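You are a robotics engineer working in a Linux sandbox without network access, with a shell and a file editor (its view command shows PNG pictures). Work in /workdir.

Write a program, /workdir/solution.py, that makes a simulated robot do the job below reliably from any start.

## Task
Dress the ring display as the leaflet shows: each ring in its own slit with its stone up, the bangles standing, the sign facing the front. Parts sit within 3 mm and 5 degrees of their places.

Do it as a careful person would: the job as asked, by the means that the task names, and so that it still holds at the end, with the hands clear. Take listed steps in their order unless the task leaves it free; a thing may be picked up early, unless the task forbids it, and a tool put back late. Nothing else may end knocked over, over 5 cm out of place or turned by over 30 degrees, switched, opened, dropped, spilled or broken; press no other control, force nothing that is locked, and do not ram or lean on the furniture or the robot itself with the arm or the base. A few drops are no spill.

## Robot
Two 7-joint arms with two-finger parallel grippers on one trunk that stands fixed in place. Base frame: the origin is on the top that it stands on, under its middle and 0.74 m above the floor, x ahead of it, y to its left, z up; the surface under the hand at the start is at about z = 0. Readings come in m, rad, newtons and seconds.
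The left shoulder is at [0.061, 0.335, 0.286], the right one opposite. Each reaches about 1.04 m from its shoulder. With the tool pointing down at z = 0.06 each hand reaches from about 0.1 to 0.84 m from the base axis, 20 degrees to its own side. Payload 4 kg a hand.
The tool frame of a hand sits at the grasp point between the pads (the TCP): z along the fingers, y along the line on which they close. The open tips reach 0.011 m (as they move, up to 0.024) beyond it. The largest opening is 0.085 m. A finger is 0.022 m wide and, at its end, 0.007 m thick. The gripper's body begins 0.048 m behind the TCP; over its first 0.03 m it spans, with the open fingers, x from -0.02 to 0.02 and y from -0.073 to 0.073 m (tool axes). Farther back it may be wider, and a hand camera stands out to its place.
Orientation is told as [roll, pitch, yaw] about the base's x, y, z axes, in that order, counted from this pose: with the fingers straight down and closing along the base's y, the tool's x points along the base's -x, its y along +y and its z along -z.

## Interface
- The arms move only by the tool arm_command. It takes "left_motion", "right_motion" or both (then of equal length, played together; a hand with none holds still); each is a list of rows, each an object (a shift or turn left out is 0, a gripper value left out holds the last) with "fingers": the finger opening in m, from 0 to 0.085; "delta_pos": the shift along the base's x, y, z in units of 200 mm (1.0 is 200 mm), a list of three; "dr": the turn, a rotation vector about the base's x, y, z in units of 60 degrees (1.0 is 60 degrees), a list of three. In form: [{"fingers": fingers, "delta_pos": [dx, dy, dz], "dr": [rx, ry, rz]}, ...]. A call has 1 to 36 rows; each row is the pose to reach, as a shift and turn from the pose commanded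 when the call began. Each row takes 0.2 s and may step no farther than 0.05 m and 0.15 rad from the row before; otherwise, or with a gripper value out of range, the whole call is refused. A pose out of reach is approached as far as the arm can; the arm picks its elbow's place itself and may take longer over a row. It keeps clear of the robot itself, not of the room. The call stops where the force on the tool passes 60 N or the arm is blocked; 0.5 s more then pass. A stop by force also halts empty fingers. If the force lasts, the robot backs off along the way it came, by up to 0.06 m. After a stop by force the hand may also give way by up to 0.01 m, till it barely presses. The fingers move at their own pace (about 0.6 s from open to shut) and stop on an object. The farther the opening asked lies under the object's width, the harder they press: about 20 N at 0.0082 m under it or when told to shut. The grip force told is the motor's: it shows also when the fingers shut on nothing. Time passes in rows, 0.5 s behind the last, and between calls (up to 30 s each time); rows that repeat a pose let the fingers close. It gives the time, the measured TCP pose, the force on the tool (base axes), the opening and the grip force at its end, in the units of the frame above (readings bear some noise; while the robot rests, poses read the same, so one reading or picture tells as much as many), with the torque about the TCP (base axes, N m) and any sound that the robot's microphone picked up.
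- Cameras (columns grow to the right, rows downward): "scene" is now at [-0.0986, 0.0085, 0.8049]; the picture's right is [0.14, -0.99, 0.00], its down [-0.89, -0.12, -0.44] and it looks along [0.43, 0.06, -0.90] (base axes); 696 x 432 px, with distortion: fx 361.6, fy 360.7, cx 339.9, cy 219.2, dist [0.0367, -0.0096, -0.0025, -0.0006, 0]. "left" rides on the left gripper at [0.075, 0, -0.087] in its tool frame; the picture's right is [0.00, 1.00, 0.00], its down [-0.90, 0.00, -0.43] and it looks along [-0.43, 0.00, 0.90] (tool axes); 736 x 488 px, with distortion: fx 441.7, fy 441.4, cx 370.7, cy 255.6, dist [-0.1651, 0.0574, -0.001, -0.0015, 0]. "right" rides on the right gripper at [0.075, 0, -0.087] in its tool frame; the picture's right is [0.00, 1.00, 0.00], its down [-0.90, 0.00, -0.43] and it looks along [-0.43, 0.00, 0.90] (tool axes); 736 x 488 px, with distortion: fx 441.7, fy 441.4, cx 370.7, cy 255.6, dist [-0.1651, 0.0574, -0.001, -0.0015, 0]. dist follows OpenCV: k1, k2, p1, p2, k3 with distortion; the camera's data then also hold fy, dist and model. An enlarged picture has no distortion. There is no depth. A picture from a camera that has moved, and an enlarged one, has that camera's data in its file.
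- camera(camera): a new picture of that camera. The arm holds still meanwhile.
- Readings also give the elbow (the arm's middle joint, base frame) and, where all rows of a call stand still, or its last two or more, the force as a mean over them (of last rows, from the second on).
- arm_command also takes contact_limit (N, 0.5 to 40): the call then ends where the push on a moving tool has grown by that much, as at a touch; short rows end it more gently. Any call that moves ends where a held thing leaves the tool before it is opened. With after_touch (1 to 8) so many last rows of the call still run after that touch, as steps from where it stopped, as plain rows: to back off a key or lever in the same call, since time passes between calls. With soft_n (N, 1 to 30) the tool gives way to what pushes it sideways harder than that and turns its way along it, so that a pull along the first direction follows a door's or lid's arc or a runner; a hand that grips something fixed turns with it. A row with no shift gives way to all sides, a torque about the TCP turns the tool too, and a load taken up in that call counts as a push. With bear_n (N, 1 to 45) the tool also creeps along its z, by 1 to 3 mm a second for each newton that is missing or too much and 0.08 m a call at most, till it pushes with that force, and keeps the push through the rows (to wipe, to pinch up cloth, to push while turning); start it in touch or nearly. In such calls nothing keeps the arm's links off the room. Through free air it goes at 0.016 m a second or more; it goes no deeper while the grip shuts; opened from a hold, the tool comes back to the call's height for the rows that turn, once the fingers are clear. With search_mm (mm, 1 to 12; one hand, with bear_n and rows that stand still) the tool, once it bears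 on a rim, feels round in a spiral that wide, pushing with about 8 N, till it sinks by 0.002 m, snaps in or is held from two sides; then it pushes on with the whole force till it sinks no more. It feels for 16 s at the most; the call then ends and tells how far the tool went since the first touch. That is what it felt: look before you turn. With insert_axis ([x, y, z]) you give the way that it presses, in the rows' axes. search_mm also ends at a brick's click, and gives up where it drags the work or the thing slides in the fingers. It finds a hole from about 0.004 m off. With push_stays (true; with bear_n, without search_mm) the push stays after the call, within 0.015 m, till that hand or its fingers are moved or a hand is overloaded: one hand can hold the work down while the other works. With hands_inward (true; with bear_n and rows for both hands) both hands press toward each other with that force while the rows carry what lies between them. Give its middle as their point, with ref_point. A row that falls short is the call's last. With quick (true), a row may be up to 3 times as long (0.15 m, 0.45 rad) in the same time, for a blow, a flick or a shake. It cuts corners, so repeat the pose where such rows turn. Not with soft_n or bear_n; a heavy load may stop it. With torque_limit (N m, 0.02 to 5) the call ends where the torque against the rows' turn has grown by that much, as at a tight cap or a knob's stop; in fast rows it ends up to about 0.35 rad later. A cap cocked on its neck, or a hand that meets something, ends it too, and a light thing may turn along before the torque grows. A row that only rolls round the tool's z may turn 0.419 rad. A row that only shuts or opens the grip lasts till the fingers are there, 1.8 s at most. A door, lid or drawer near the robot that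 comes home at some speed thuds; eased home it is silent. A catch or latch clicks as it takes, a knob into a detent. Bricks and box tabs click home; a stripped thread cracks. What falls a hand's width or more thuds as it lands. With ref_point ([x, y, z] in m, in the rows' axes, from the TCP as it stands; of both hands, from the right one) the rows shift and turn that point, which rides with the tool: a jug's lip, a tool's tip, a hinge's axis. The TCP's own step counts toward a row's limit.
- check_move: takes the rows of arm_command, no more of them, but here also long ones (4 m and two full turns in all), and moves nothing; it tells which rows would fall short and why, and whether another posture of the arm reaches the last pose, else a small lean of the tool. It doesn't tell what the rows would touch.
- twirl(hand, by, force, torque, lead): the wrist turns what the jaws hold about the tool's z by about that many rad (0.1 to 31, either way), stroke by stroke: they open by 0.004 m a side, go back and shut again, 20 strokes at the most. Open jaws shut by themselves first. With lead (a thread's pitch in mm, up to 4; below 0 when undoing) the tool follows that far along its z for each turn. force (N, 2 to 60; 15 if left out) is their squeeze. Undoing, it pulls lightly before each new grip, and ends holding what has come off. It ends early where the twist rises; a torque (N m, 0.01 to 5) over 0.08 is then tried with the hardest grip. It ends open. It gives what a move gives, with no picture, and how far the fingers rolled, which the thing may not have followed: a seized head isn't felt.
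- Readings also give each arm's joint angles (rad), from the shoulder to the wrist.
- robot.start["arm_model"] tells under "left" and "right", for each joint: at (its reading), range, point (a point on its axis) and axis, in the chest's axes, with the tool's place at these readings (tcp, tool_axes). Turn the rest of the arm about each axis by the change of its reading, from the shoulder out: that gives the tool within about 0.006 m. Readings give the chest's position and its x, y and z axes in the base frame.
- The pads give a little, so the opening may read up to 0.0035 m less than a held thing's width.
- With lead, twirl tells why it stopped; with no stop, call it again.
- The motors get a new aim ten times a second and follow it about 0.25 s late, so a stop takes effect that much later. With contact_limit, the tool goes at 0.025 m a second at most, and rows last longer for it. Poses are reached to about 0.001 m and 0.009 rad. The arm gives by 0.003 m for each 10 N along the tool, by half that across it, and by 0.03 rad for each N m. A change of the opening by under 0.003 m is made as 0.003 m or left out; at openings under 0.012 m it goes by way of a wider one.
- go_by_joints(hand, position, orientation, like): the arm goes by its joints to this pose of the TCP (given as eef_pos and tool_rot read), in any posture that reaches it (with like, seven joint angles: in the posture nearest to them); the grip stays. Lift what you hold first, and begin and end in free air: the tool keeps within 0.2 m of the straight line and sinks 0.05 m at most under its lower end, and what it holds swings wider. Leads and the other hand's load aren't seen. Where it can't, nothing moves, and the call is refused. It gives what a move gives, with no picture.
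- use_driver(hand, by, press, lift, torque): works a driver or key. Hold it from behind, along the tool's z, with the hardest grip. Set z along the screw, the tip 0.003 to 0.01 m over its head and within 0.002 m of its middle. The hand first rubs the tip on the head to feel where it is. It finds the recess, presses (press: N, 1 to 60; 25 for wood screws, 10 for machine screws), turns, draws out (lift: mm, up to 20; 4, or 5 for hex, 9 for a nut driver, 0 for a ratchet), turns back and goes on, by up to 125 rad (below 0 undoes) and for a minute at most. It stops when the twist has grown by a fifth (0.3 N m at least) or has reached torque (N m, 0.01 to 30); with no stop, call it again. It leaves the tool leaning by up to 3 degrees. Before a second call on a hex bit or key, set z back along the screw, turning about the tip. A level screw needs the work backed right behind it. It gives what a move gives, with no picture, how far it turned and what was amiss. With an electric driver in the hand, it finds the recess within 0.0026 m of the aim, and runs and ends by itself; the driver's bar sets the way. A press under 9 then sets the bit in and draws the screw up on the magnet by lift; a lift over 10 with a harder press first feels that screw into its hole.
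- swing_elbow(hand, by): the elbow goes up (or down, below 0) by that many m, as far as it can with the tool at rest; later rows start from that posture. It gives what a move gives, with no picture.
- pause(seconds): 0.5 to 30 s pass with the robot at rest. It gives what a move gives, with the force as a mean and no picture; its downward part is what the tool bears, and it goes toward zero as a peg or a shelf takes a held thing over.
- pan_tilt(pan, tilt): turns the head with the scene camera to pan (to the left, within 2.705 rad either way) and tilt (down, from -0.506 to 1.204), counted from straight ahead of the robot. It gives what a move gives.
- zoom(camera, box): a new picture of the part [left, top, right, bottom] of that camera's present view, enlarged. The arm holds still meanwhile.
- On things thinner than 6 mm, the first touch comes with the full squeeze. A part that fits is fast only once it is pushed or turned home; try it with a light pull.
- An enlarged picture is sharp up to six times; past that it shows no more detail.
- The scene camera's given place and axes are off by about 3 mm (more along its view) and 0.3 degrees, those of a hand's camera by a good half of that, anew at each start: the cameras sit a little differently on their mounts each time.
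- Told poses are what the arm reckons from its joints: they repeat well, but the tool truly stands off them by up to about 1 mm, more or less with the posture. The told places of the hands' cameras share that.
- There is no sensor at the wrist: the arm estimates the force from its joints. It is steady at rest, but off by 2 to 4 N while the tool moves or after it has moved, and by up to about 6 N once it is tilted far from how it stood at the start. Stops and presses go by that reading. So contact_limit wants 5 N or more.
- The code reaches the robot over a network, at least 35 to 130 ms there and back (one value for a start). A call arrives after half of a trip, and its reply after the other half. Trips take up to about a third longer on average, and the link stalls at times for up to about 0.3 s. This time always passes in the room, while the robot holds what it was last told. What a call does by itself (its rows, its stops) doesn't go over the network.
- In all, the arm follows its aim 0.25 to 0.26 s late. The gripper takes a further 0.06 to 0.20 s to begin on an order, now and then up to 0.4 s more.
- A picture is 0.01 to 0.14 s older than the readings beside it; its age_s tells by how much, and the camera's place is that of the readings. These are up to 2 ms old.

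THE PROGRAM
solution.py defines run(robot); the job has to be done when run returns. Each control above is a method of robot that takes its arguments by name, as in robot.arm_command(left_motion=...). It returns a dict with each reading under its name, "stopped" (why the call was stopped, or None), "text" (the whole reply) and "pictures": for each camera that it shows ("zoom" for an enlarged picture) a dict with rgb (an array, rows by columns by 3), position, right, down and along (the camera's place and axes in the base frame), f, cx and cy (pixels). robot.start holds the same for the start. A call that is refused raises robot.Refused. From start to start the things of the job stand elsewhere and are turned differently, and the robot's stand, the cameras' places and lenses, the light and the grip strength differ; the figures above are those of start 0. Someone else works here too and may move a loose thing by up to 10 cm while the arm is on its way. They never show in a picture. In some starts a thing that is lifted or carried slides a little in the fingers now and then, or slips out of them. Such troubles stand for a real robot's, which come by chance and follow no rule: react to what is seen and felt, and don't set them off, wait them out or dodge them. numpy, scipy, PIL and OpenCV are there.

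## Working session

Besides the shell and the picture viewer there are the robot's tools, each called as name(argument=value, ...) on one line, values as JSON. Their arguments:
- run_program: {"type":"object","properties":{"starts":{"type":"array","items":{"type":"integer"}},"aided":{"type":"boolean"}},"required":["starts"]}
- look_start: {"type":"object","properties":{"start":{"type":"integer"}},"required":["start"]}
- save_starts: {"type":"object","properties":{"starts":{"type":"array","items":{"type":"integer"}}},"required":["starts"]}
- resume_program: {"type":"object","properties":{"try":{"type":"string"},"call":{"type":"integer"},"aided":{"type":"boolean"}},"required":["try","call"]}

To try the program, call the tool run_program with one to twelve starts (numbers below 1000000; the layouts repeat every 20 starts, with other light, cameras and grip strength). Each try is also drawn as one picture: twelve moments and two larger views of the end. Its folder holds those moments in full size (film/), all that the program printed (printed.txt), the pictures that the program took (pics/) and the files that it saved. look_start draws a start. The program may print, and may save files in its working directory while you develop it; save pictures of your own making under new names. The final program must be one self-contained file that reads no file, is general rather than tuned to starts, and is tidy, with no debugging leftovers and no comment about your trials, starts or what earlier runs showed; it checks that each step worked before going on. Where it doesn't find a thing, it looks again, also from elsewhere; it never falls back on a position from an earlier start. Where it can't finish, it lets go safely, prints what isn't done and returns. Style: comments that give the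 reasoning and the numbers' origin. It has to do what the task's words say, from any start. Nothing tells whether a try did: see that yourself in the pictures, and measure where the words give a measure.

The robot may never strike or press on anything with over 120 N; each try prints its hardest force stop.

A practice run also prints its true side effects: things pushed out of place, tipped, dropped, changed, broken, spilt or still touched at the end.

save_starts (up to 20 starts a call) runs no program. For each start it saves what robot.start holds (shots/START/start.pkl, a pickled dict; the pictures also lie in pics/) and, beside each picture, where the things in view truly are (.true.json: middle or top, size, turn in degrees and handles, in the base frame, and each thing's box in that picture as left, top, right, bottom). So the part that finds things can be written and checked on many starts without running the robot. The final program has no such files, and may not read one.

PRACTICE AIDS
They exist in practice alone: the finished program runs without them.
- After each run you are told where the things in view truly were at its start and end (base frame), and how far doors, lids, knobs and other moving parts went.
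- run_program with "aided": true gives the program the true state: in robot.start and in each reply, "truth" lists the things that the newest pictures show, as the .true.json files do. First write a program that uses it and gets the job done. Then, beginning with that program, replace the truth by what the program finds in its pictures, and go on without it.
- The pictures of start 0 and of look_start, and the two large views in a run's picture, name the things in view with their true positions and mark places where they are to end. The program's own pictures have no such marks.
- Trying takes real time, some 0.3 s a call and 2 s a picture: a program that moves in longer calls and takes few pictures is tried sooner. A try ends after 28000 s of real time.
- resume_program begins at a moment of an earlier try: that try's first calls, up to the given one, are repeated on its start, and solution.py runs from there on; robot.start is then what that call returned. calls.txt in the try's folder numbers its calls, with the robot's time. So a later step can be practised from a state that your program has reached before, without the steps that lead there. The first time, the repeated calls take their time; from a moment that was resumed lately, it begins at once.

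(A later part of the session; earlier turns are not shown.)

View /workdir/v/a.png

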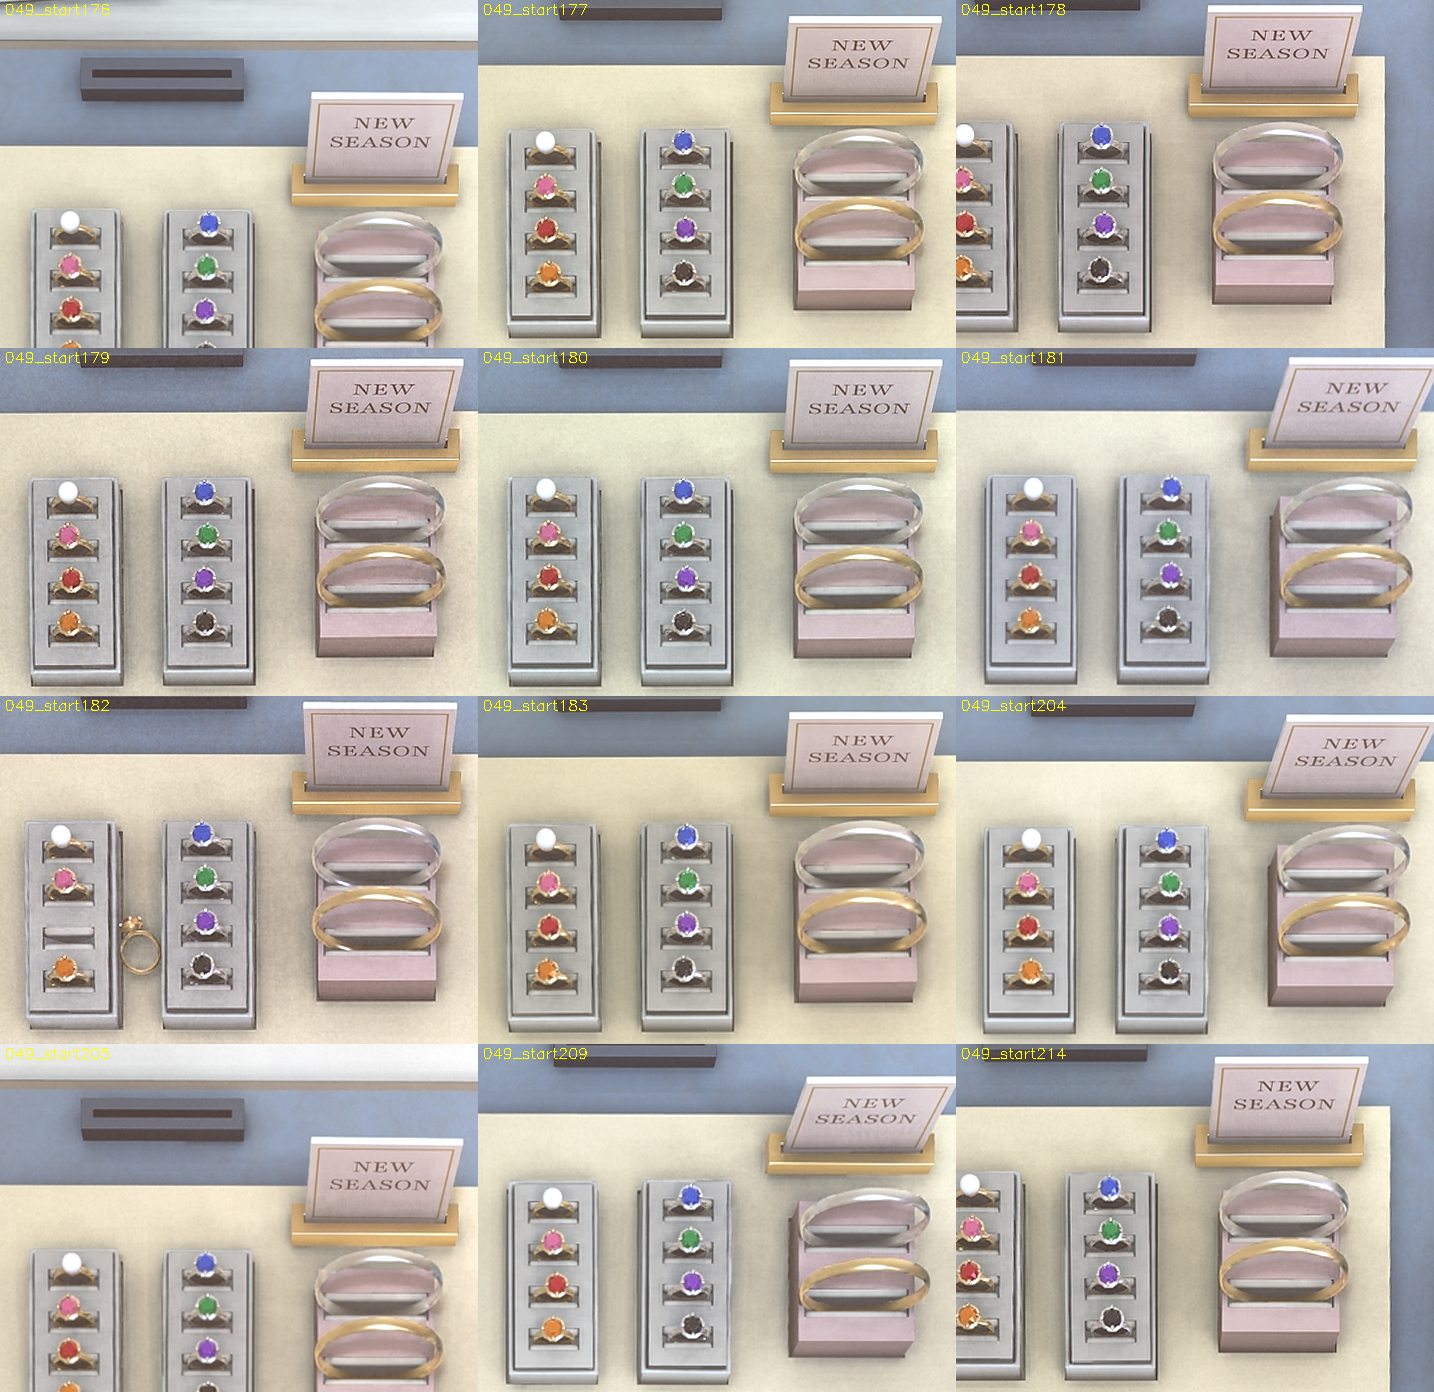

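```bash
cd /workdir; cat src/70_table.py; ls runs/049_start182; ls runs/049_start182/pics | grep png | tail -150 | tr '\n' ' '
```

```text
# ---------------------------------------------------------------- what is on the table

WORK_AREA = (40, -640, 560, 580)
# The arms' round pedestals, with their shoulders; then the table top and the head's mast.
PEDESTALS = [[box(*halves, (0, 345)) + (60, y, 0) for halves in ((53, 27), (40, 40), (27, 53))] for y in (-330, 330)]
FIXED = [*PEDESTALS[0], *PEDESTALS[1], box((-200, 900), 900, (-50, 0)), box((-70, 35), 40, (0, 900))]


class Table:
    def __init__(self, robot):
        self.robot = robot
        self.stand = Thing("stand", STAND)
        self.leaflet, self.basket = Thing("leaflet", LEAFLET), Thing("basket", BASKET)
        self.parts = leaflet_steps(self.stand)
        self.background = None      # the scene camera's first view, less the parts

    def things(self, without=None):
        return [thing for thing in [self.stand, self.leaflet, self.basket] + self.parts
                if thing.pose is not None and thing is not without]

    def near(self, point, without=None):
        """The things that can hide some of a part at this point."""
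        return [thing for thing in self.things(without) if norm(thing.pose[:3, 3] - point) < thing.shape.radius + 90]

    def guests(self, host, at):
        """The parts that sit in a host at this pose. They hide much of it, but vouch for it too."""
        return [part for part in self.parts if part.place.host is host and part.pose is not None
                and apart(at @ part.place.offset, part.pose)[0] < 5]

    def obstacles(self, without=None):
        if self.stand.pose is None:
            # Before the first look: nothing stands over 120 high but the leaflet at the back.
            room = placed_boxes(np.eye(4), np.array([box((0, 900), 900, (0, 120)), box((400, 900), 450, (0, 270))]))
        else:
            # The table stands in a corner, with walls to the left and behind.
            room = placed_boxes(self.stand.pose, np.array([box(900, (640, 900), 900), box((430, 900), 900, 900)]))
        return np.vstack([placed_boxes(np.eye(4), np.array(FIXED)), room]
                         + [thing.solids() for thing in self.things(without)])

    def clutter(self, without):
        """The obstacles that stand above the felt."""
        solids = self.obstacles(without)
        return solids[solids[:, 0, 2] > DECK_TOP + FELT]

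    def zoom(self, wide, points):
        pixels = wide.project(points) - BORDER
        size = np.array(wide.usable.shape[::-1]) - 2 * BORDER
        corner_box = [*np.clip(pixels.min(0), 0, size - 20), *np.clip(pixels.max(0), 20, size)]
        return View.of(self.robot.zoom(camera="scene", box=[int(edge) for edge in corner_box])["pictures"]["zoom"])

    def overview(self):
        """The scene camera's wide view, an overhead one made of its enlargements, and the stand's fit to that."""
        xs, ys = np.linspace(*WORK_AREA[::2], 3), np.linspace(*WORK_AREA[1::2], 5)
        for pan in (0., 0.3, -0.3):
            self.robot.pan_tilt(pan=pan, tilt=1.2)
            wide = View.of(self.robot.camera(camera="scene")["pictures"]["scene"])
            tiles = [self.zoom(wide, corners(box((x0 - 12, x1 + 12), (y0 - 12, y1 + 12), (20, 20))))
                     for x0, x1 in zip(xs, xs[1:]) for y0, y1 in zip(ys, ys[1:])]
            view = overhead(tiles, WORK_AREA, 20, 0.7)
            guesses = sweep(DECK, view, pose(DECK_TOP * Z, np.arange(-45, 46, 5)[:, None] * DEG * Z), 8)[:3]
            guesses += [self.stand.pose] * (self.stand.pose is not None)
            known = [part for part in self.parts if part.pose is not None]
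            if guesses and (found := fit(STAND, [view], guesses, 5, DEG, known)).quality > 0.45:
                return wide, view, found
        raise Trouble("the deck is not to be seen")

    def survey(self):
        """Look over the table with the scene camera: check what is known, find what is not."""
        wide, view, found = self.overview()
        if self.stand.pose is None:
            # The camera judges distance worst, but the stand is known to lie flat on the table.
            self.stand.pose = pose(view.at_height(view.project(found.pose[None, :3, 3])[0], np.array(DECK_TOP)),
                                   rotvec(found.pose) * Z)
        correction = self.stand.pose @ inv(found.pose)
        if self.leaflet.pose is None:
            behind = self.zoom(wide, apply(self.stand.pose, corners(box((150, 360), 330, (-20, 260)))))
            behind.camera, wide.camera = correction @ behind.camera, correction @ wide.camera
            self.find_neighbours(behind, wide)
        view.camera = correction @ view.camera
        view = overhead([view], WORK_AREA, 20, 0.7)
        view.white = self.deck_colour(view)
        for part in self.parts:
            if part.pose is not None and not self.guests(part, part.pose):
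                self.confirm(part, view)
        self.search(view, self.background)
        if self.background is None:
            self.background = unexplained(view, [part for part in self.parts if part.pose is not None])

    def confirm(self, part, view):
        """A part that seems to have moved needs a closer look; one that is gone, a search."""
        evidence, found = self.weigh(part, view, part.pose, turn=5 * DEG)
        moved = norm(apply(found.pose - part.pose, part.shape.tinted), axis=1).mean()
        if found.coverage > 0.25 and (evidence == -np.inf or moved > 2.5):
            part.lose()

    def find_neighbours(self, behind, wide):
        """The leaflet leans back by 30 degrees behind the board; the basket is to its right."""
        def spread(xs, ys, z):
            return self.stand.pose @ np.array([pose((x, y, z - DECK_TOP), turn * DEG * Z)
                                               for x in xs for y in ys for turn in (-6, 0, 6)])

        guesses = spread(range(170, 261, 30), range(-150, 151, 30), 2) @ pose(turn=29 * DEG * Y)
        self.leaflet.pose = fit(LEAFLET, [behind], guesses, (20, 20, 2), (0.01, 0.02, 0.07)).pose
        guesses = spread(range(95, 216, 30), range(-560, -469, 30), 0)
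        self.basket.pose = fit(BASKET, [wide], guesses, (20, 20, 2), (0.005, 0.005, 0.07)).pose

    def without_neighbours(self, view):
        """The view less the leaflet and the basket, whose pictures and folds could pass for anything,
        and less the shoulders, which may hide one end of a part."""
        rest = view.keeping(...)
        for hull in [apply(self.leaflet.pose, corners(box(0, 212, (-2, 303)))),
                     apply(self.basket.pose, corners(box(136, 111, (0, 90)))),
                     *[np.vstack([corners(solid) for solid in pedestal]) for pedestal in PEDESTALS]]:
            rest.blank(np.minimum(hull, view.eye + (np.inf, np.inf, -20)))      # A hand's camera is lower than these.
        return rest.keeping(rest.shows(rest.edgels[0]))

    def deck_colour(self, view):
        """The median colour of the deck's rim, which no part covers."""
        pixels = view.project(apply(self.stand.pose, rim(box(69, 116, 0), 5)[:, :3]))
        return np.median(lookup(view.rgb, pixels[view.shows(pixels)]), axis=0)

    def weigh(self, part, view, guess, shift=0.8, turn=2 * DEG, tries=12, strict=True):
        """Fit a part near a guess, and tell how much speaks for its being there."""
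        found = part.fitted([view], guess, shift, turn, self.near(guess[:3, 3], part), tries)
        if strict and not part.plausible(found, view):
            return -np.inf, found
        # It is likelier where it was last, unless a hand's camera has missed it there.
        doubt = 0.15 * sum(norm(found.pose[:3, 3] - at) < 12 for at in part.missed)
        doubt -= 0.13 * (part.last is not None and apart(part.last, found.pose)[0] < 6)
        return found.score * found.evenness + TINT * part.match(view, found.pose) - doubt, found

    def vacant(self, part, at):
        """Whether a part at this pose would be clear of the others, slots aside. The sign may lean on a bangle."""
        others = [other for other in self.parts if other.pose is not None and other is not part
                  and other not in self.guests(part, at) and (part.kind, other.kind) != (SIGNS, BANGLES)]
        hosts = [other for other in others if other.shape is part.place.host.shape
                 and norm(at[:2, 3] - other.pose[:2, 3]) < other.shape.radius]
        solids = [other.solids() for other in others if other not in hosts]
        return not solids or clearance(placed_boxes(at[None], part.shape.solids), np.vstack(solids), 1)[0] > -2

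    def ready(self, part):
        """Whether the part's place is there and free."""
        host = part.place.host
        return (host is self.stand or host.done) and self.vacant(part, part.place.pose)

    def seats(self, part):
        """The free places, in the holders and on the deck, that are made for such a part."""
        places = [Place(self.stand, pose(home), part.kind.sunk, part.place.drop) for home in part.kind.homes]
        places += [other.place for other in self.parts
                   if other.sort == part.sort and other.place.host.pose is not None]
        return [place for place in places if self.vacant(part, place.pose)]

    def search(self, view, background=None):
        """Look for the lost parts in an overhead view: upright in the slots first, then anywhere."""
        def take_best(tries, least):
            evidence, found = max(tries, key=lambda one: one[0], default=(-np.inf, None))
            if evidence > least:
                part.pose = found.pose

        def in_seats():
            return [guess for seat in self.seats(part) for guess in part.seated(seat.pose)]

        for part in self.parts:
            if part.pose is None and part.kind.homes:
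                take_best([self.weigh(part, view, guess, turn=5 * DEG) for guess in in_seats()
                           if guess[2, 2] > 0.99 and part.match(view, guess) > 0.4], 0.2)
        fresh = self.without_neighbours(view if background is None else view.keeping(~steady(view, background)))
        for part in self.parts:
            if part.pose is None:
                rest = unexplained(fresh, [thing for thing in [self.stand] + self.parts if thing.pose is not None])
                hints = sweep(part.shape, rest, part.kind.stances, part.kind.blur, part.colour)[:12]
                if part.kind is SIGNS:
                    # A plain card has much the same outline in many stances; only a close fit tells them apart.
                    hints = [fit(SIGN, [rest], nudged(SIGNS.stances, (hint - SIGNS.stances)[:, :3, 3]), 8, 8 * DEG).pose
                             for hint in hints[:4]]
                rough = [self.weigh(part, rest, self.rested(part, hint, view.eye), (3, 3, 1.5), 6 * DEG, strict=False)
                         for hint in hints]
                # A closer try at the first hint and at the best two of the rough fits.
                rough = rough[:1] + sorted(rough[1:], key=lambda one: -one[0])[:2]
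                tries = [self.weigh(part, rest, self.rested(part, found.pose, view.eye), (3, 3, 1.5), 8 * DEG, 60)
                         for _, found in rough]
                tries += [self.weigh(part, view if part.match(view, guess) > 0.4 else rest, guess, turn=5 * DEG)
                          for guess in in_seats()]
                take_best([one for one in tries if self.vacant(part, one[1].pose)], 0.15)

    def ground(self, point, without):
        """The height of whatever is under a point."""
        drop = point[2]
        for thing in self.near(point, without):
            enter, leave = ray_spans(apply(inv(thing.pose), point[None]), -thing.pose[None, 2, :3], thing.shape.solids)
            drop = enter[(leave > enter) & (leave > 0)].min(initial=drop)
        return point[2] - drop

    def lying(self, part, at):
        """The pose nearest to `at` in which the part would lie at rest on the ground."""
        rests = (part.kind.rests[:, None] @ part.kind.turns).reshape(-1, 4, 4)
        ups = rests[:, 2, :3] @ at[:3, :3].T
        rest = ups[:, 2].argmax()
        height = self.ground(at[:3, 3] + 3 * Z, part) + rests[rest, 2, 3]
        return nudged(at, (height - at[2, 3]) * Z, swing(ups[rest], Z))

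    def suited(self, part, grip):
        """The grip for the part as it lies now: a flat one stands square on the ground."""
        if not grip.flat:
            return grip
        grip = grip.origin or grip
        sole = part.pose @ grip.tool @ grip.sole
        if angle_between(sole[:3, 2], -Z) > 62 * DEG:
            return replace(grip, cost=np.inf)
        fingers = apply(sole, np.outer((1, -1), (0, grip.width / 2 + 4, 0)))
        height = max(sole[2, 3] - 9, *[self.ground(finger + 4 * Z, part) + 0.5 for finger in fingers])
        # The fingertips are rounded, and hold less well where they reach under 3 past the part's middle.
        shortfall = height + 3 - fingers[:, 2].min()
        cost = grip.cost + 1.5 * np.clip(shortfall, 0, 3) if height < sole[2, 3] + 1 and shortfall < 7 else np.inf
        sole = nudged(sole, (height - sole[2, 3]) * Z, swing(sole[:3, 2], -Z))
        return replace(grip, tool=inv(part.pose) @ sole @ inv(grip.sole), cost=cost, origin=grip)

    def rested(self, part, guess, eye):
        """The guess moved along the line of sight until the part rests on something."""
        way = unit(guess[:3, 3] - eye)
        poses = nudged(guess, np.arange(25, -60, -1)[:, None] * way)
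        free = clearance(placed_boxes(poses, part.shape.solids), self.obstacles(part), 1) > -1.5
        return poses[free.argmax()] if free.any() else guess


calls.txt
film
film.png
pics
printed.txt
solution.py
285_left.png 290_left.png 297_left.png 303_left.png 313_right.png 319_right.png 324_right.png 329_right.png 334_right.png 342_right.png 345_right.png 351_right.png 361_left.png 365_left.png 374_left.png 377_left.png 383_left.png 388_left.png 392_left.png 401_left.png 404_left.png 410_left.png 415_left.png 419_left.png 432_left.png 435_left.png 441_left.png 448_left.png 452_left.png 463_left.png 466_left.png 473_left.png 480_left.png 485_left.png 496_left.png 499_left.png 505_left.png 512_left.png 516_left.png 525_left.png 528_left.png 534_left.png 539_left.png 543_left.png 555_scene.png 556_zoom.png 557_zoom.png 558_zoom.png 559_zoom.png 560_zoom.png 561_zoom.png 562_zoom.png 563_zoom.png 569_right.png 573_right.png 585_right.png 588_right.png 596_left.png 600_left.png 618_left.png 621_left.png 627_left.png 632_left.png 636_left.png 645_left.png 648_left.png 654_left.png 659_left.png 663_left.png 671_left.png 674_left.png 681_left.png 686_scene.png 687_zoom.png 688_zoom.png 689_zoom.png 690_zoom.png 691_zoom.png 692_zoom.png 693_zoom.png 694_zoom.png 700_left.png 705_left.png 710_left.png 720_right.png 725_right.png 734_left.png 739_left.png 744_left.png 751_left.png 757_left.png 766_right.png 771_right.png 777_right.png 782_scene.png 783_zoom.png 784_zoom.png 785_zoom.png 786_zoom.png 787_zoom.png 788_zoom.png 789_zoom.png 790_zoom.png 796_left.png 801_left.png 806_left.png 816_right.png 821_right.png 830_left.png 835_left.png 840_left.png 847_left.png 853_left.png 862_right.png 867_right.png 872_right.png 878_scene.png 879_zoom.png 880_zoom.png 881_zoom.png 882_zoom.png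 883_zoom.png 884_zoom.png 885_zoom.png 886_zoom.png 892_left.png 897_left.png 902_left.png 911_right.png 917_right.png 926_left.png 931_left.png 936_left.png 942_left.png 948_left.png 958_right.png 963_right.png 968_right.png 973_scene.png 974_zoom.png 975_zoom.png 976_zoom.png 977_zoom.png 978_zoom.png 979_zoom.png 980_zoom.png 981_zoom.png 987_left.png 992_left.png 997_left.png 
```

```bash
cd /workdir; cat dev/lib.py; cat src/30_vision.py
```

```text
import glob,pickle,time,sys,json,types
import numpy as np
SRC=''.join(open(f).read() for f in sorted(glob.glob('/workdir/src/[0-9]*.py')))
exec(compile(SRC,'src','exec'),globals())
np.set_printoptions(precision=2,suppress=True,linewidth=180)
def draw(view,items,s=2,crop=None,blur=1,others=(),size=None):
    im=view.rgb[...,::-1].copy(); im[view.usable==0]=im[view.usable==0]//2+np.uint8([40,0,0])
    allu=[]
    marks=[]
    for shape,T in items:
        sg=Sighting(view,shape,T[None],others); sup=sg.measure(T[None],blur)[0][0]
        P,_=shape.outline(apply(inv(T),view.eye[None])[None]); u=view.project(apply(T,P[0])); allu.append(u)
        marks+=[(a,b) for a,b,c in zip(u,sup,sg.seen[0]) if c]
    x0=y0=0
    if crop:
        u=np.vstack(allu); c=(u.min(0)+u.max(0))/2; h=max((u.max(0)-u.min(0)).max()/2+crop,10); x0,y0=c-h; s=(size or 480)/(2*h)
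        im=cv2.warpAffine(im,np.array([[s,0,(.5-x0)*s-.5],[0,s,(.5-y0)*s-.5]]),(size or 480,)*2,flags=cv2.INTER_CUBIC)
    else: im=cv2.resize(im,None,fx=s,fy=s,interpolation=cv2.INTER_CUBIC)
    for a,b in marks:
        cv2.circle(im,tuple(int(x) for x in ((a-(x0,y0)+.5)*s-.5)*16),20,(0,int(255*min(1,b*1.5)),int(255*min(1,2*(1-b)))),-1,16,4)
    return im
def mont(ims,cols,out='/workdir/v/a.png',labels=None):
    ims=list(ims); h=max(i.shape[0] for i in ims); w=max(i.shape[1] for i in ims)
    ims=[cv2.copyMakeBorder(i,0,h-i.shape[0],0,w-i.shape[1],0) for i in ims]
    for i,l in zip(ims,labels or []): cv2.putText(i,str(l),(3,14),0,.5,(0,255,255),1)
    while len(ims)%cols: ims.append(ims[0]*0)
    cv2.imwrite(out,np.vstack([np.hstack(ims[i:i+cols]) for i in range(0,len(ims),cols)]))
def show(T): return np.r_[T[:3,3],rotvec(T)/DEG]
def load(run):
    f=open(glob.glob(f'/workdir/runs/{run}/log.pkl*')[0],'rb'); L=pickle.load(f)
    if isinstance(L,tuple):
        L=[L]
        try:
            while 1: L.append(pickle.load(f))
        except Exception: pass
    for n,k,r in L[1:]:
        if isinstance(r,dict):
            for p in r['pictures'].values(): p['rgb']=cv2.imdecode(p['rgb'],1)
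    return L
def hand_views(L,fingers=False):
    rb=types.SimpleNamespace(start=L[0][2]); A={k:Arm(rb,k) for k in ('left','right')}; out=[]; N={}; done=set()
    for k,a in A.items():
        n=a.mount.copy(); n[:3,3]=(75,0,-87.4); N[k]=(n,(a.pose@a.mount-a.pose@n)[:3,3])
    for i,(n,k,r) in enumerate(L):
        if n in('arm_command','pause') and isinstance(r,dict):
            for a in A.values(): a.read(r)
        if n=='camera' and k['camera']!='scene':
            a=A[k['camera']]; p=r['pictures'][a.side]
            if L[i-1][0]!='pause': a.pose=nudged(told_camera(p),-N[a.side][1])@inv(N[a.side][0])
            if a.side not in done and a.gap>80 and a.calibrate(p): done.add(a.side)
            v=a.view(p,fingers); v.tool=a.pose; v.gap=a.gap; v.i=i; v.truth=r.get('truth'); v.side=a.side; out.append(v)
    return out
def old_views(run='004_start0',fingers=False):
    C=np.load('/workdir/dev/cam4.npy'); C=pose(C[:3]*1000,C[3:]); out=[]
    for p in pickle.load(open(f'/workdir/runs/{run}/log.pkl','rb')):
        v=View.of(p,nudged(told_camera(p),(1.33,-.3,-.05))@C); T=pose(p['tcp']*1000); T[:3,:3]=p['R']; v.tool=T; v.gap=p['gap']*1000; v.truth=p.get('truth')
        if not fingers:
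            for b in finger_boxes(v.gap): v.blank(apply(T,corners(b)),2)
        out.append(v)
    return out
SH={24:(0,-100,0),25:(0,0,0),29:(-50,-100,0),31:(0,50,0),34:(0,0,0),38:(0,0,0)}
def mosaic(s,grain=.7):
    L=load(f'010_start{s}'); Zs=[r['pictures']['zoom'] for n,k,r in L if n=='zoom']
    return overhead([View.of(z) for z in Zs[1:]],(50,-650,550,520),20,grain),View.of(Zs[0]),View.of([r['pictures']['scene'] for n,k,r in L if n=='camera'][0] if 0 else [r['pictures']['scene'] for n,k,r in L if n=='camera' and k['camera']=='scene'][0])
Ob=lambda shape,T:types.SimpleNamespace(shape=shape,pose=T)
def plane(view,T,lo,hi,s,grid):
    a,b=np.meshgrid(np.arange(lo[0],hi[0],s),np.arange(hi[1],lo[1],-s))
    u=view.project(apply(T,np.stack([a,b,0*a],-1).reshape(-1,3))).reshape(a.shape+(2,)).astype(np.float32)
    im=cv2.remap(view.rgb,u,None,cv2.INTER_CUBIC)[...,::-1].copy()
    for x in np.arange(np.ceil(lo[0]/grid)*grid,hi[0],grid): c=int(round((x-lo[0])/s)); im[::6,min(c,im.shape[1]-1)]=(0,255,0); cv2.putText(im,'%.0f'%x,(c,10),0,.35,(0,0,255))
    for x in np.arange(np.ceil(lo[1]/grid)*grid,hi[1],grid): c=int(round((hi[1]-x)/s)); im[min(c,im.shape[0]-1),::6]=(0,255,0); cv2.putText(im,'%.0f'%x,(0,c),0,.35,(0,0,255))
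    return im
def tune(make,p0,groups,blurs=(3,1.8,1,1),sig=3.,others=None):
    """groups: [views, pose, shift slack, turn slack]; joint GN over params and poses; make(p,g)->Shape"""
    names=list(p0); p=np.array([p0[k] for k in names],float); G=[list(g) for g in groups]; T0=[g[1].copy() for g in G]; n=len(p)
    for blur in blurs:
        for it in range(4):
            N=n+6*len(G); H=np.zeros((N,N)); b=np.zeros(N); H[:n,:n]+=np.eye(n)/sig**2; q=[]
            for gi,g in enumerate(G):
                mk=lambda p:make(types.SimpleNamespace(**dict(zip(names,p))),g); sh=mk(p); alt=[mk(p+1e-4*np.eye(n)[j]) for j in range(n)]; T=g[1]
                ix=np.r_[np.arange(n),n+6*gi+np.arange(6)]; sl=np.r_[np.broadcast_to(g[2],3),np.broadcast_to(g[3],3)]
                d=inv(T0[gi])@T; H[ix[n:],ix[n:]]+=1/sl**2; b[ix[n:]]-=np.r_[d[:3,3],rotvec(d)]/sl**2
                for v in g[0]:
                    sg=Sighting(v,sh,T[None],others(g) if others else ()); s,w,J=[x[0] for x in sg.measure(T[None],blur)]; e=apply(inv(T),v.eye[None])[None]; P=sh.outline(e)[0][0]
                    Jp=np.stack([((a.outline(e)[0][0]-P)/1e-4*J[:,:3]).sum(1) if len(a.points)==len(P) else 0*s for a in alt],1); J=np.hstack([Jp,J]); W=s*4/blur**2
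                    H[np.ix_(ix,ix)]+=J.T@(J*W[:,None]); b[ix]+=J.T@(W*w); q.append(s.sum()/max(sg.seen.sum(),1))
            st=np.linalg.solve(H,b); p+=st[:n]
            for gi,g in enumerate(G): g[1]=g[1]@pose(st[n+6*gi:][:3],st[n+6*gi:][3:6])
    sd=np.sqrt(np.diag(inv(H)))
    print(' '.join('%s=%.2f(%.2f)'%(k,x,e) for k,x,e in zip(names,p,sd)),'| q %.2f'%np.mean(q))
    return types.SimpleNamespace(**dict(zip(names,p))),[g[1] for g in G]
# ---------------------------------------------------------------- vision

BLURS = (12, 8, 5, 3, 1.8, 1)   # px; a fit goes from coarse to fine
CLUTTER = 0.3                   # the edge support that a wrong pose gets by chance
BORDER = np.array([40, 20])     # px; straightening a barrel-shaped picture pushes its rim outward
TINT = 0.25                     # the right colour counts about as much as a clear outline


class View:
    """A picture as an ideal pinhole camera at a known pose would have taken it."""

    def __init__(self, rgb, usable, camera, focal, centre):
        self.rgb, self.usable, self.camera, self.focal = rgb, usable, camera, focal
        self.centre = np.array(centre, float)
        self.white = None   # the colour that the deck's top has for this camera
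        self.fields = {}

    @classmethod
    def of(cls, picture, camera=None):
        if camera is None:
            camera = told_camera(picture)
        rgb, focal = picture["rgb"], picture["f"]
        centre = np.array([picture["cx"], picture["cy"]])
        usable = np.full(rgb.shape[:2], 255, np.uint8)
        if "dist" in picture:
            lens = np.array([[focal, 0, centre[0]], [0, picture["fy"], centre[1]], [0, 0, 1]])
            centre = centre + BORDER
            ideal = np.array([[focal, 0, centre[0]], [0, focal, centre[1]], [0, 0, 1]])
            maps = cv2.initUndistortRectifyMap(lens, np.array(picture["dist"], float), None, ideal,
                                               tuple(rgb.shape[1::-1] + 2 * BORDER), cv2.CV_32FC1)
            rgb = cv2.remap(rgb, *maps, cv2.INTER_CUBIC, borderMode=cv2.BORDER_REPLICATE)
            usable = cv2.remap(usable, *maps, cv2.INTER_NEAREST)
        return cls(rgb, cv2.erode(usable, np.ones((5, 5)), borderValue=0), camera, focal, centre)

    @property
    def eye(self):
        return self.camera[:3, 3]

    @property
    def lens(self):
        return np.array([[self.focal, 0, self.centre[0]], [0, self.focal, self.centre[1]], [0, 0, 1]])

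    def pixels(self, local):
        """Where points in the camera's own frame show."""
        return local[..., :2] / np.maximum(local[..., 2:], 1) * self.focal + self.centre

    def project(self, points):
        return self.pixels(apply(inv(self.camera), points))

    def rays(self, pixels):
        flat = (pixels - self.centre) / self.focal
        return np.concatenate([flat, np.ones_like(flat[..., :1])], -1) @ self.camera[:3, :3].T

    def at_height(self, pixels, z):
        rays = self.rays(pixels)
        return self.eye + rays * (z - self.eye[2])[..., None] / np.minimum(rays[..., 2:], -0.05)

    def shows(self, pixels):
        return lookup(self.usable, pixels, cv2.INTER_NEAREST) > 0

    def blank(self, points, margin=3):
        """Leave out the part of the picture that a convex body covers."""
        local = apply(inv(self.camera), points)
        if local[:, 2].min() > 5:
            hull = cv2.convexHull(np.clip(self.pixels(local), -9999, 9999).astype(np.int32))
            cv2.fillConvexPoly(self.usable, hull, 0)
            cv2.polylines(self.usable, [hull], True, 0, 2 * margin)

    @cached_property
    def edgels(self):
        """Edge points, found to a part of a pixel, with their doubled direction."""
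        # Logarithms make an edge in the hand's shadow count like one in the light.
        image = cv2.GaussianBlur(np.log(self.rgb.astype(np.float32) + 20), (0, 0), 0.9)
        gx, gy = (cv2.Scharr(image, -1, dx, 1 - dx, scale=1 / 32) for dx in (1, 0))
        tensor = cv2.GaussianBlur(np.dstack([(gx * gx - gy * gy).sum(2), 2 * (gx * gy).sum(2)]), (0, 0), 0.6)
        strength = np.sqrt(cv2.magnitude(tensor[..., 0].copy(), tensor[..., 1].copy()))
        grain = max(2.5 * np.median(strength), 0.006)
        rows, columns = np.nonzero((strength > 0.6 * grain) & (self.usable > 0))
        doubled, here = unit(tensor[rows, columns]), strength[rows, columns]
        heading = np.arctan2(doubled[:, 1], doubled[:, 0]) / 2
        across = np.stack([np.cos(heading), np.sin(heading)], 1)
        where = np.stack([columns, rows], 1)
        before, after = lookup(strength, where - across), lookup(strength, where + across)
        ridge = (here > before) & (here >= after)
        offset = 0.5 * (before - after)[ridge] / (before - 2 * here + after)[ridge]
        # The soft rim of a shadow does not stand out from the slope beside it.
        beside = np.minimum(lookup(strength, where - 3 * across), lookup(strength, where + 3 * across))
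        weight = 1 / (1 + (grain / np.maximum(here - beside, 1e-4)[ridge]) ** 3)
        return where[ridge] + across[ridge] * offset[:, None], doubled[ridge] * weight[:, None]

    def keeping(self, which):
        rest = View(self.rgb, self.usable.copy(), self.camera, self.focal, self.centre)
        rest.edgels, rest.white = [values[which] for values in self.edgels], self.white
        return rest

    def edges(self, blur):
        """The edgels blurred so that a clear line peaks at 1, as a map of doubled directions."""
        if blur not in self.fields:
            self.fields[blur] = spread_edgels(*self.edgels, self.usable.shape, blur)
        return self.fields[blur]


def overhead(views, area, z, grain):
    """One view, looking straight down with `grain` mm a pixel, of the area (x0, y0, x1, y1)
    at height z, put together from views that were all taken from the same place."""
    eye = views[0].eye
    width, height = int((area[3] - area[1]) / grain), int((area[2] - area[0]) / grain)
    camera = pose(eye)
    camera[:3, :3] = np.column_stack([-Y, -X, -Z])
    whole = View(None, None, camera, (eye[2] - z) / grain, (np.array(area[:1:-1]) - eye[1::-1]) / grain)
    total, weights = np.zeros((height, width, 3), np.float32), np.zeros((height, width, 1), np.float32)
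    for view in views:
        warp = view.lens @ view.camera[:3, :3].T @ camera[:3, :3] @ inv(whole.lens)
        # Each fades out toward its rim, so that unlike exposures leave no seam.
        fade = cv2.distanceTransform(view.usable, cv2.DIST_L2, 3).clip(0, 40) ** 2
        rgb, fade = (cv2.warpPerspective(image, warp, (width, height), flags=how | cv2.WARP_INVERSE_MAP)
                     for image, how in ((view.rgb, cv2.INTER_CUBIC), (fade, cv2.INTER_LINEAR)))
        total += rgb * fade[..., None]
        weights += fade[..., None]
    whole.rgb = (total / np.maximum(weights, 1e-3)).round().astype(np.uint8)
    whole.white = views[0].white
    whole.usable = cv2.erode((weights[..., 0] > 4).astype(np.uint8), np.ones((5, 5)), borderValue=0)
    return whole


def told_camera(picture):
    camera = pose(np.array(picture["position"]) * 1000)
    axes = np.column_stack([picture[axis] for axis in ("right", "down", "along")])
    camera[:3, :3] = Rotation.from_matrix(axes).as_matrix()
    return camera


def lookup(image, pixels, how=cv2.INTER_LINEAR):
    """The image's values at an array of (column, row) positions, 0 outside."""
    flat = np.clip(pixels, -9, 30000).astype(np.float32).reshape(-1, 2)
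    count = len(flat)
    grid = np.resize(flat, (count // 1024 + 1, 1024, 2))    # OpenCV limits a map's width
    values = cv2.remap(image, grid, None, how)
    return values.reshape((-1,) + image.shape[2:])[:count].reshape(pixels.shape[:-1] + image.shape[2:])


def spread_edgels(where, doubled, shape, blur):
    height, width = shape
    image = np.zeros((height * width, 2), np.float32)
    where = np.clip(where, 0, (width - 1.01, height - 1.01))
    whole, part = where.astype(int), where % 1
    for step in itertools.product((0, 1), repeat=2):
        share = np.where(step, part, 1 - part).prod(1)
        np.add.at(image, (whole + step) @ (1, width), (doubled * share[:, None]).astype(np.float32))
    image = cv2.GaussianBlur(image.reshape(height, width, 2), (0, 0), blur) * np.float32(2.6 * blur)
    return image / np.maximum(norm(image, axis=2, keepdims=True) / np.float32(1.3), 1)


def agreement(edges, normals):
    """How well edge map values back up lines with these normals; 0 from 30 degrees off."""
    nx, ny = normals[..., 0], normals[..., 1]
    along = edges[..., 0] * (nx * nx - ny * ny) + edges[..., 1] * 2 * nx * ny
    return np.maximum(2 * along - np.hypot(edges[..., 0], edges[..., 1]), 0)


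class Sighting:
    """A shape's edges as one view would show them, at each of a stack of poses."""

    def __init__(self, view, shape, poses, others=()):
        self.view, self.shape = view, shape
        eyes = apply(inv(poses), view.eye[None])
        points, planes = shape.outline(eyes)
        # An edge that only just peeps out would borrow the support of the edge before it.
        aside = 0.09 * norm(eyes, axis=-1, keepdims=True) * planes
        self.behind = shape.hides(points, eyes + aside, own=True) | shape.hides(points, eyes - aside, own=True)
        world = apply(poses, points)
        for other in others:
            self.behind |= other.hides(world, view.eye)
        self.seen = ~self.behind & view.shows(view.project(world))

    def drawn(self, poses):
        """Each edge point's pixel, its normal in the picture, and how many px it moves along
        that normal with a shift and turn of the shape in its own frame."""
        view = self.view
        to_camera = inv(view.camera) @ poses
        points, planes = self.shape.outline(apply(inv(poses), view.eye[None]))
        local = apply(to_camera, points)
        normals = (planes @ np.swapaxes(to_camera[:, :3, :3], 1, 2))[..., :2]
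        length = norm(normals, axis=-1, keepdims=True) + 1e-9
        slopes = np.concatenate([planes, np.cross(points, planes)], -1)
        slopes *= view.focal / (np.maximum(local[..., 2:], 1) * length)
        return view.pixels(local), normals / length, slopes

    def measure(self, poses, blur):
        """Each edge point's support, the way to the edge near it in px, and its slopes."""
        pixels, normals, slopes = self.drawn(poses)
        probes = pixels + np.array([-blur, 0, blur])[:, None, None, None] * normals
        before, here, after = agreement(lookup(self.view.edges(blur), probes), normals)
        # For a blurred line the probes' centroid lies at 0.55 of the way to it.
        way = blur * (after - before) / (before + here + after + 0.05) / 0.55
        return np.minimum(here, 1) * self.seen, way, slopes


@dataclass
class Fit:
    pose: np.ndarray
    quality: float      # mean support of the edges that should show, 0 to 1
    coverage: float     # the share of the shape's edges that should show, summed over views
    evenness: float     # 1 if the support is spread all round; 0 if it is that of some straight edge or corner
    score: float


def evenness(sighting, at, support, seen):
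    if not support.any():
        return 0
    pixels, normals = (values[0] @ (1, 1j) for values in sighting.drawn(at[None])[:2])
    # Support along one line gives 1 for the first; that along two sides of a square, 0.6 for the second.
    one_way = abs(np.average(normals ** 2, weights=support))
    one_side = abs(np.average(pixels, weights=support) - pixels[seen].mean()) / (pixels[seen].std() + 1e-6)
    return np.clip(min(1 - one_way, 0.65 - one_side) / 0.3, 0, 1)


def fit(shape, views, guesses, shift, turn, others=(), tries=24, axes=np.eye(3), pivot=np.zeros(3)):
    """The pose of a shape that best explains the views.

    shift and turn tell how far off a guess may be at its pivot, along and about the axes.
    Many tries start about the guesses and slide down ever less blurred edge maps. Blur
    merges neighbouring edges, so at each step the worse tries start anew near the better.
    """
    guesses = np.reshape(guesses, (-1, 4, 4))
    slack = np.concatenate([np.broadcast_to(shift, 3), np.broadcast_to(turn, 3)])
    scale = max(view.focal / norm(view.eye - guesses[0, :3, 3]) for view in views)
    reach = scale * max(slack[:3].max(), slack[3:].max() * shape.radius / 2)
    blurs = [blur for blur in BLURS if blur <= max(0.7 * reach, 3)]
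    random = np.random.default_rng(0)
    poses = origins = guesses

    def strain():
        turns = rotvec(poses @ inv(origins))
        return np.hstack([((poses - origins) @ (*pivot, 1))[:, :3] @ axes, turns @ axes]) / slack

    for blur in blurs:
        which = np.arange(max(tries, len(poses))) % len(poses)
        jitter = random.normal(size=(len(which), 6)) * slack * min(0.9, 2.5 * blur / reach)
        jitter[:len(poses)] = 0
        poses = nudged(poses[which] @ pose(pivot), jitter[:, :3] @ axes.T, jitter[:, 3:] @ axes.T) @ pose(-pivot)
        origins = origins[which]
        sightings = [Sighting(view, shape, poses, others) for view in views]
        # Neighbouring points err together: a view is worth some 40 separate ones.
        worth = 40 / len(shape.points) / (0.4 * blur) ** 2
        for _ in range(4):
            prior = np.zeros((len(poses), 6, 6))
            prior[:, :3, :3] = prior[:, 3:, 3:] = axes.T @ poses[:, :3, :3]
            prior[:, :3, 3:] = prior[:, :3, :3] @ np.cross(np.eye(3), pivot).T
            prior /= slack[:, None]
            matrix = np.swapaxes(prior, 1, 2) @ prior
            pull = -np.swapaxes(prior, 1, 2) @ strain()[..., None]
            for sighting in sightings:
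                support, way, slopes = sighting.measure(poses, blur)
                weighted = np.swapaxes(slopes * (worth * support)[..., None], 1, 2)
                matrix, pull = matrix + weighted @ slopes, pull + weighted @ way[..., None]
            step = np.linalg.solve(matrix, pull)[..., 0]
            poses = poses @ pose(step[:, :3], step[:, 3:])
        supports = [sighting.measure(poses, blur)[0] for sighting in sightings]
        backed = sum(support.mean(1) for support in supports)
        shown = sum(sighting.seen.mean(1) for sighting in sightings)
        scores = backed - CLUTTER * shown - 0.003 * (strain() ** 2).sum(1)
        # Tries that have met count once.
        order = np.argsort(-scores)
        marks = apply(poses[order], corners(shape.bounds))
        met = norm(marks[:, None] - marks, axis=3).max(2) < 0.5 * blur / scale
        order = order[~np.tril(met, -1).any(1)][:len(poses) // 2]
        poses, origins = poses[order], origins[order]
    best = order[0]
    even = max(evenness(sighting, poses[0], support[best], sighting.seen[best])
               for sighting, support in zip(sightings, supports))
    return Fit(poses[0], backed[best] / max(shown[best], 0.05), shown[best], even, scores[best])


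def unexplained(view, things):
    """The view without the edgels that these things account for."""
    where, doubled = view.edgels
    tree, keep = KDTree(where), np.ones(len(where), bool)
    for thing in things:
        sighting = Sighting(view, thing.shape, thing.pose[None])
        pixels, normals, _ = (values[sighting.seen] for values in sighting.drawn(thing.pose[None]))
        pairs = KDTree(pixels).sparse_distance_matrix(tree, 15, output_type="ndarray")
        point, edgel = pairs["i"], pairs["j"]
        keep[edgel[(abs(np.sum((where[edgel] - pixels[point]) * normals[point], 1)) < 2.2)
                   & (agreement(unit(doubled[edgel]), normals[point]) > 0.5)]] = False
    return view.keeping(keep)


def steady(view, earlier):
    """Which edgels of a view an earlier one has in the same place."""
    where, doubled = view.edgels
    return np.sum(lookup(earlier.edges(1), where) * unit(doubled), 1) > 0.12


def likeness(rgb, colour):
    """How like a colour, or the likest of several, the values are, from 0 to 1. Shade matters less than hue."""
    ratios = np.log((rgb[..., None, :] + np.float32(5)) / np.float32(colour + 5))
    shade = ratios.mean(-1, keepdims=True)
    return np.exp(-(((ratios - 0.7 * shade) / 0.2) ** 2).sum(-1)).max(-1)


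def match(view, shape, at, colour):
    """How well a shape at that pose has that colour. A glint may cover some of its tinted points."""
    pixels = view.project(apply(at, shape.tinted))
    values = np.sort(likeness(lookup(view.rgb, pixels), view.white * colour) * view.shows(pixels))
    return values[len(values) // 3:].mean()


def sweep(shape, view, stances, blur, colour=None):
    """Poses of a shape that an overhead view hints at, the likeliest first.

    The shape's edges slide over the view in each stance (a turn and a height). They are
    drawn anew for each tile of the view, since a thing's sides show more toward the rim.
    """
    stride, (height, width) = max(int(0.8 * blur), 2), view.usable.shape
    scale = view.focal / view.eye[2] / stride
    size = int(view.eye[2] / 6 * scale)
    margin = size + int(3 * shape.radius * scale)
    # One map for each of twelve edge directions, an empty one for hidden points, one for colour.
    edges = view.edges(blur)[::stride, ::stride]
    maps = [np.minimum(agreement(edges, np.float32([np.cos(angle), np.sin(angle)])), 1) - np.float32(CLUTTER)
            for angle in np.arange(12) * np.pi / 12]
    maps.append(0 * maps[0])
    if colour is not None:
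        maps.append(np.float32(TINT) * likeness(view.rgb[::stride, ::stride], view.white * colour))
    maps = np.pad(maps, ((0, 0), (margin, margin), (margin, margin)), constant_values=-CLUTTER)
    windows = sliding_window_view(maps, (size, size), (1, 2))

    def slid(which, pixels):
        places = np.clip(np.round(pixels / stride).astype(int) + margin - size // 2, 0,
                         np.array(windows.shape[2:0:-1]) - 1)
        return np.array([windows[one, at[:, 1], at[:, 0]].mean(0) for one, at in zip(which, places)])

    hints = []
    for corner in itertools.product(range(0, width // stride, size), range(0, height // stride, size)):
        poses = stances.copy()
        poses[:, :3, 3] = view.at_height((np.array(corner) + size // 2) * stride, stances[:, 2, 3])
        sighting = Sighting(view, shape, poses)
        pixels, normals, _ = sighting.drawn(poses)
        directions = np.round(np.arctan2(normals[..., 1], normals[..., 0]) * 12 / np.pi).astype(int) % 12
        scores = slid(np.where(sighting.behind, 12, directions), pixels)
        if colour is not None:
            scores += slid([13] * len(poses), view.project(apply(poses, shape.tinted)))
        best = scores.max(0)
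        for row, column in np.argwhere((best == cv2.dilate(best, np.ones((9, 9)))) & (best > 0)):
            hint = stances[scores[:, row, column].argmax()].copy()
            hint[:3, 3] = view.at_height((np.array(corner) + (column, row)) * stride, hint[2, 3])
            hints.append((best[row, column], hint))
    return [hint for _, hint in sorted(hints, key=lambda scored: -scored[0])]
```

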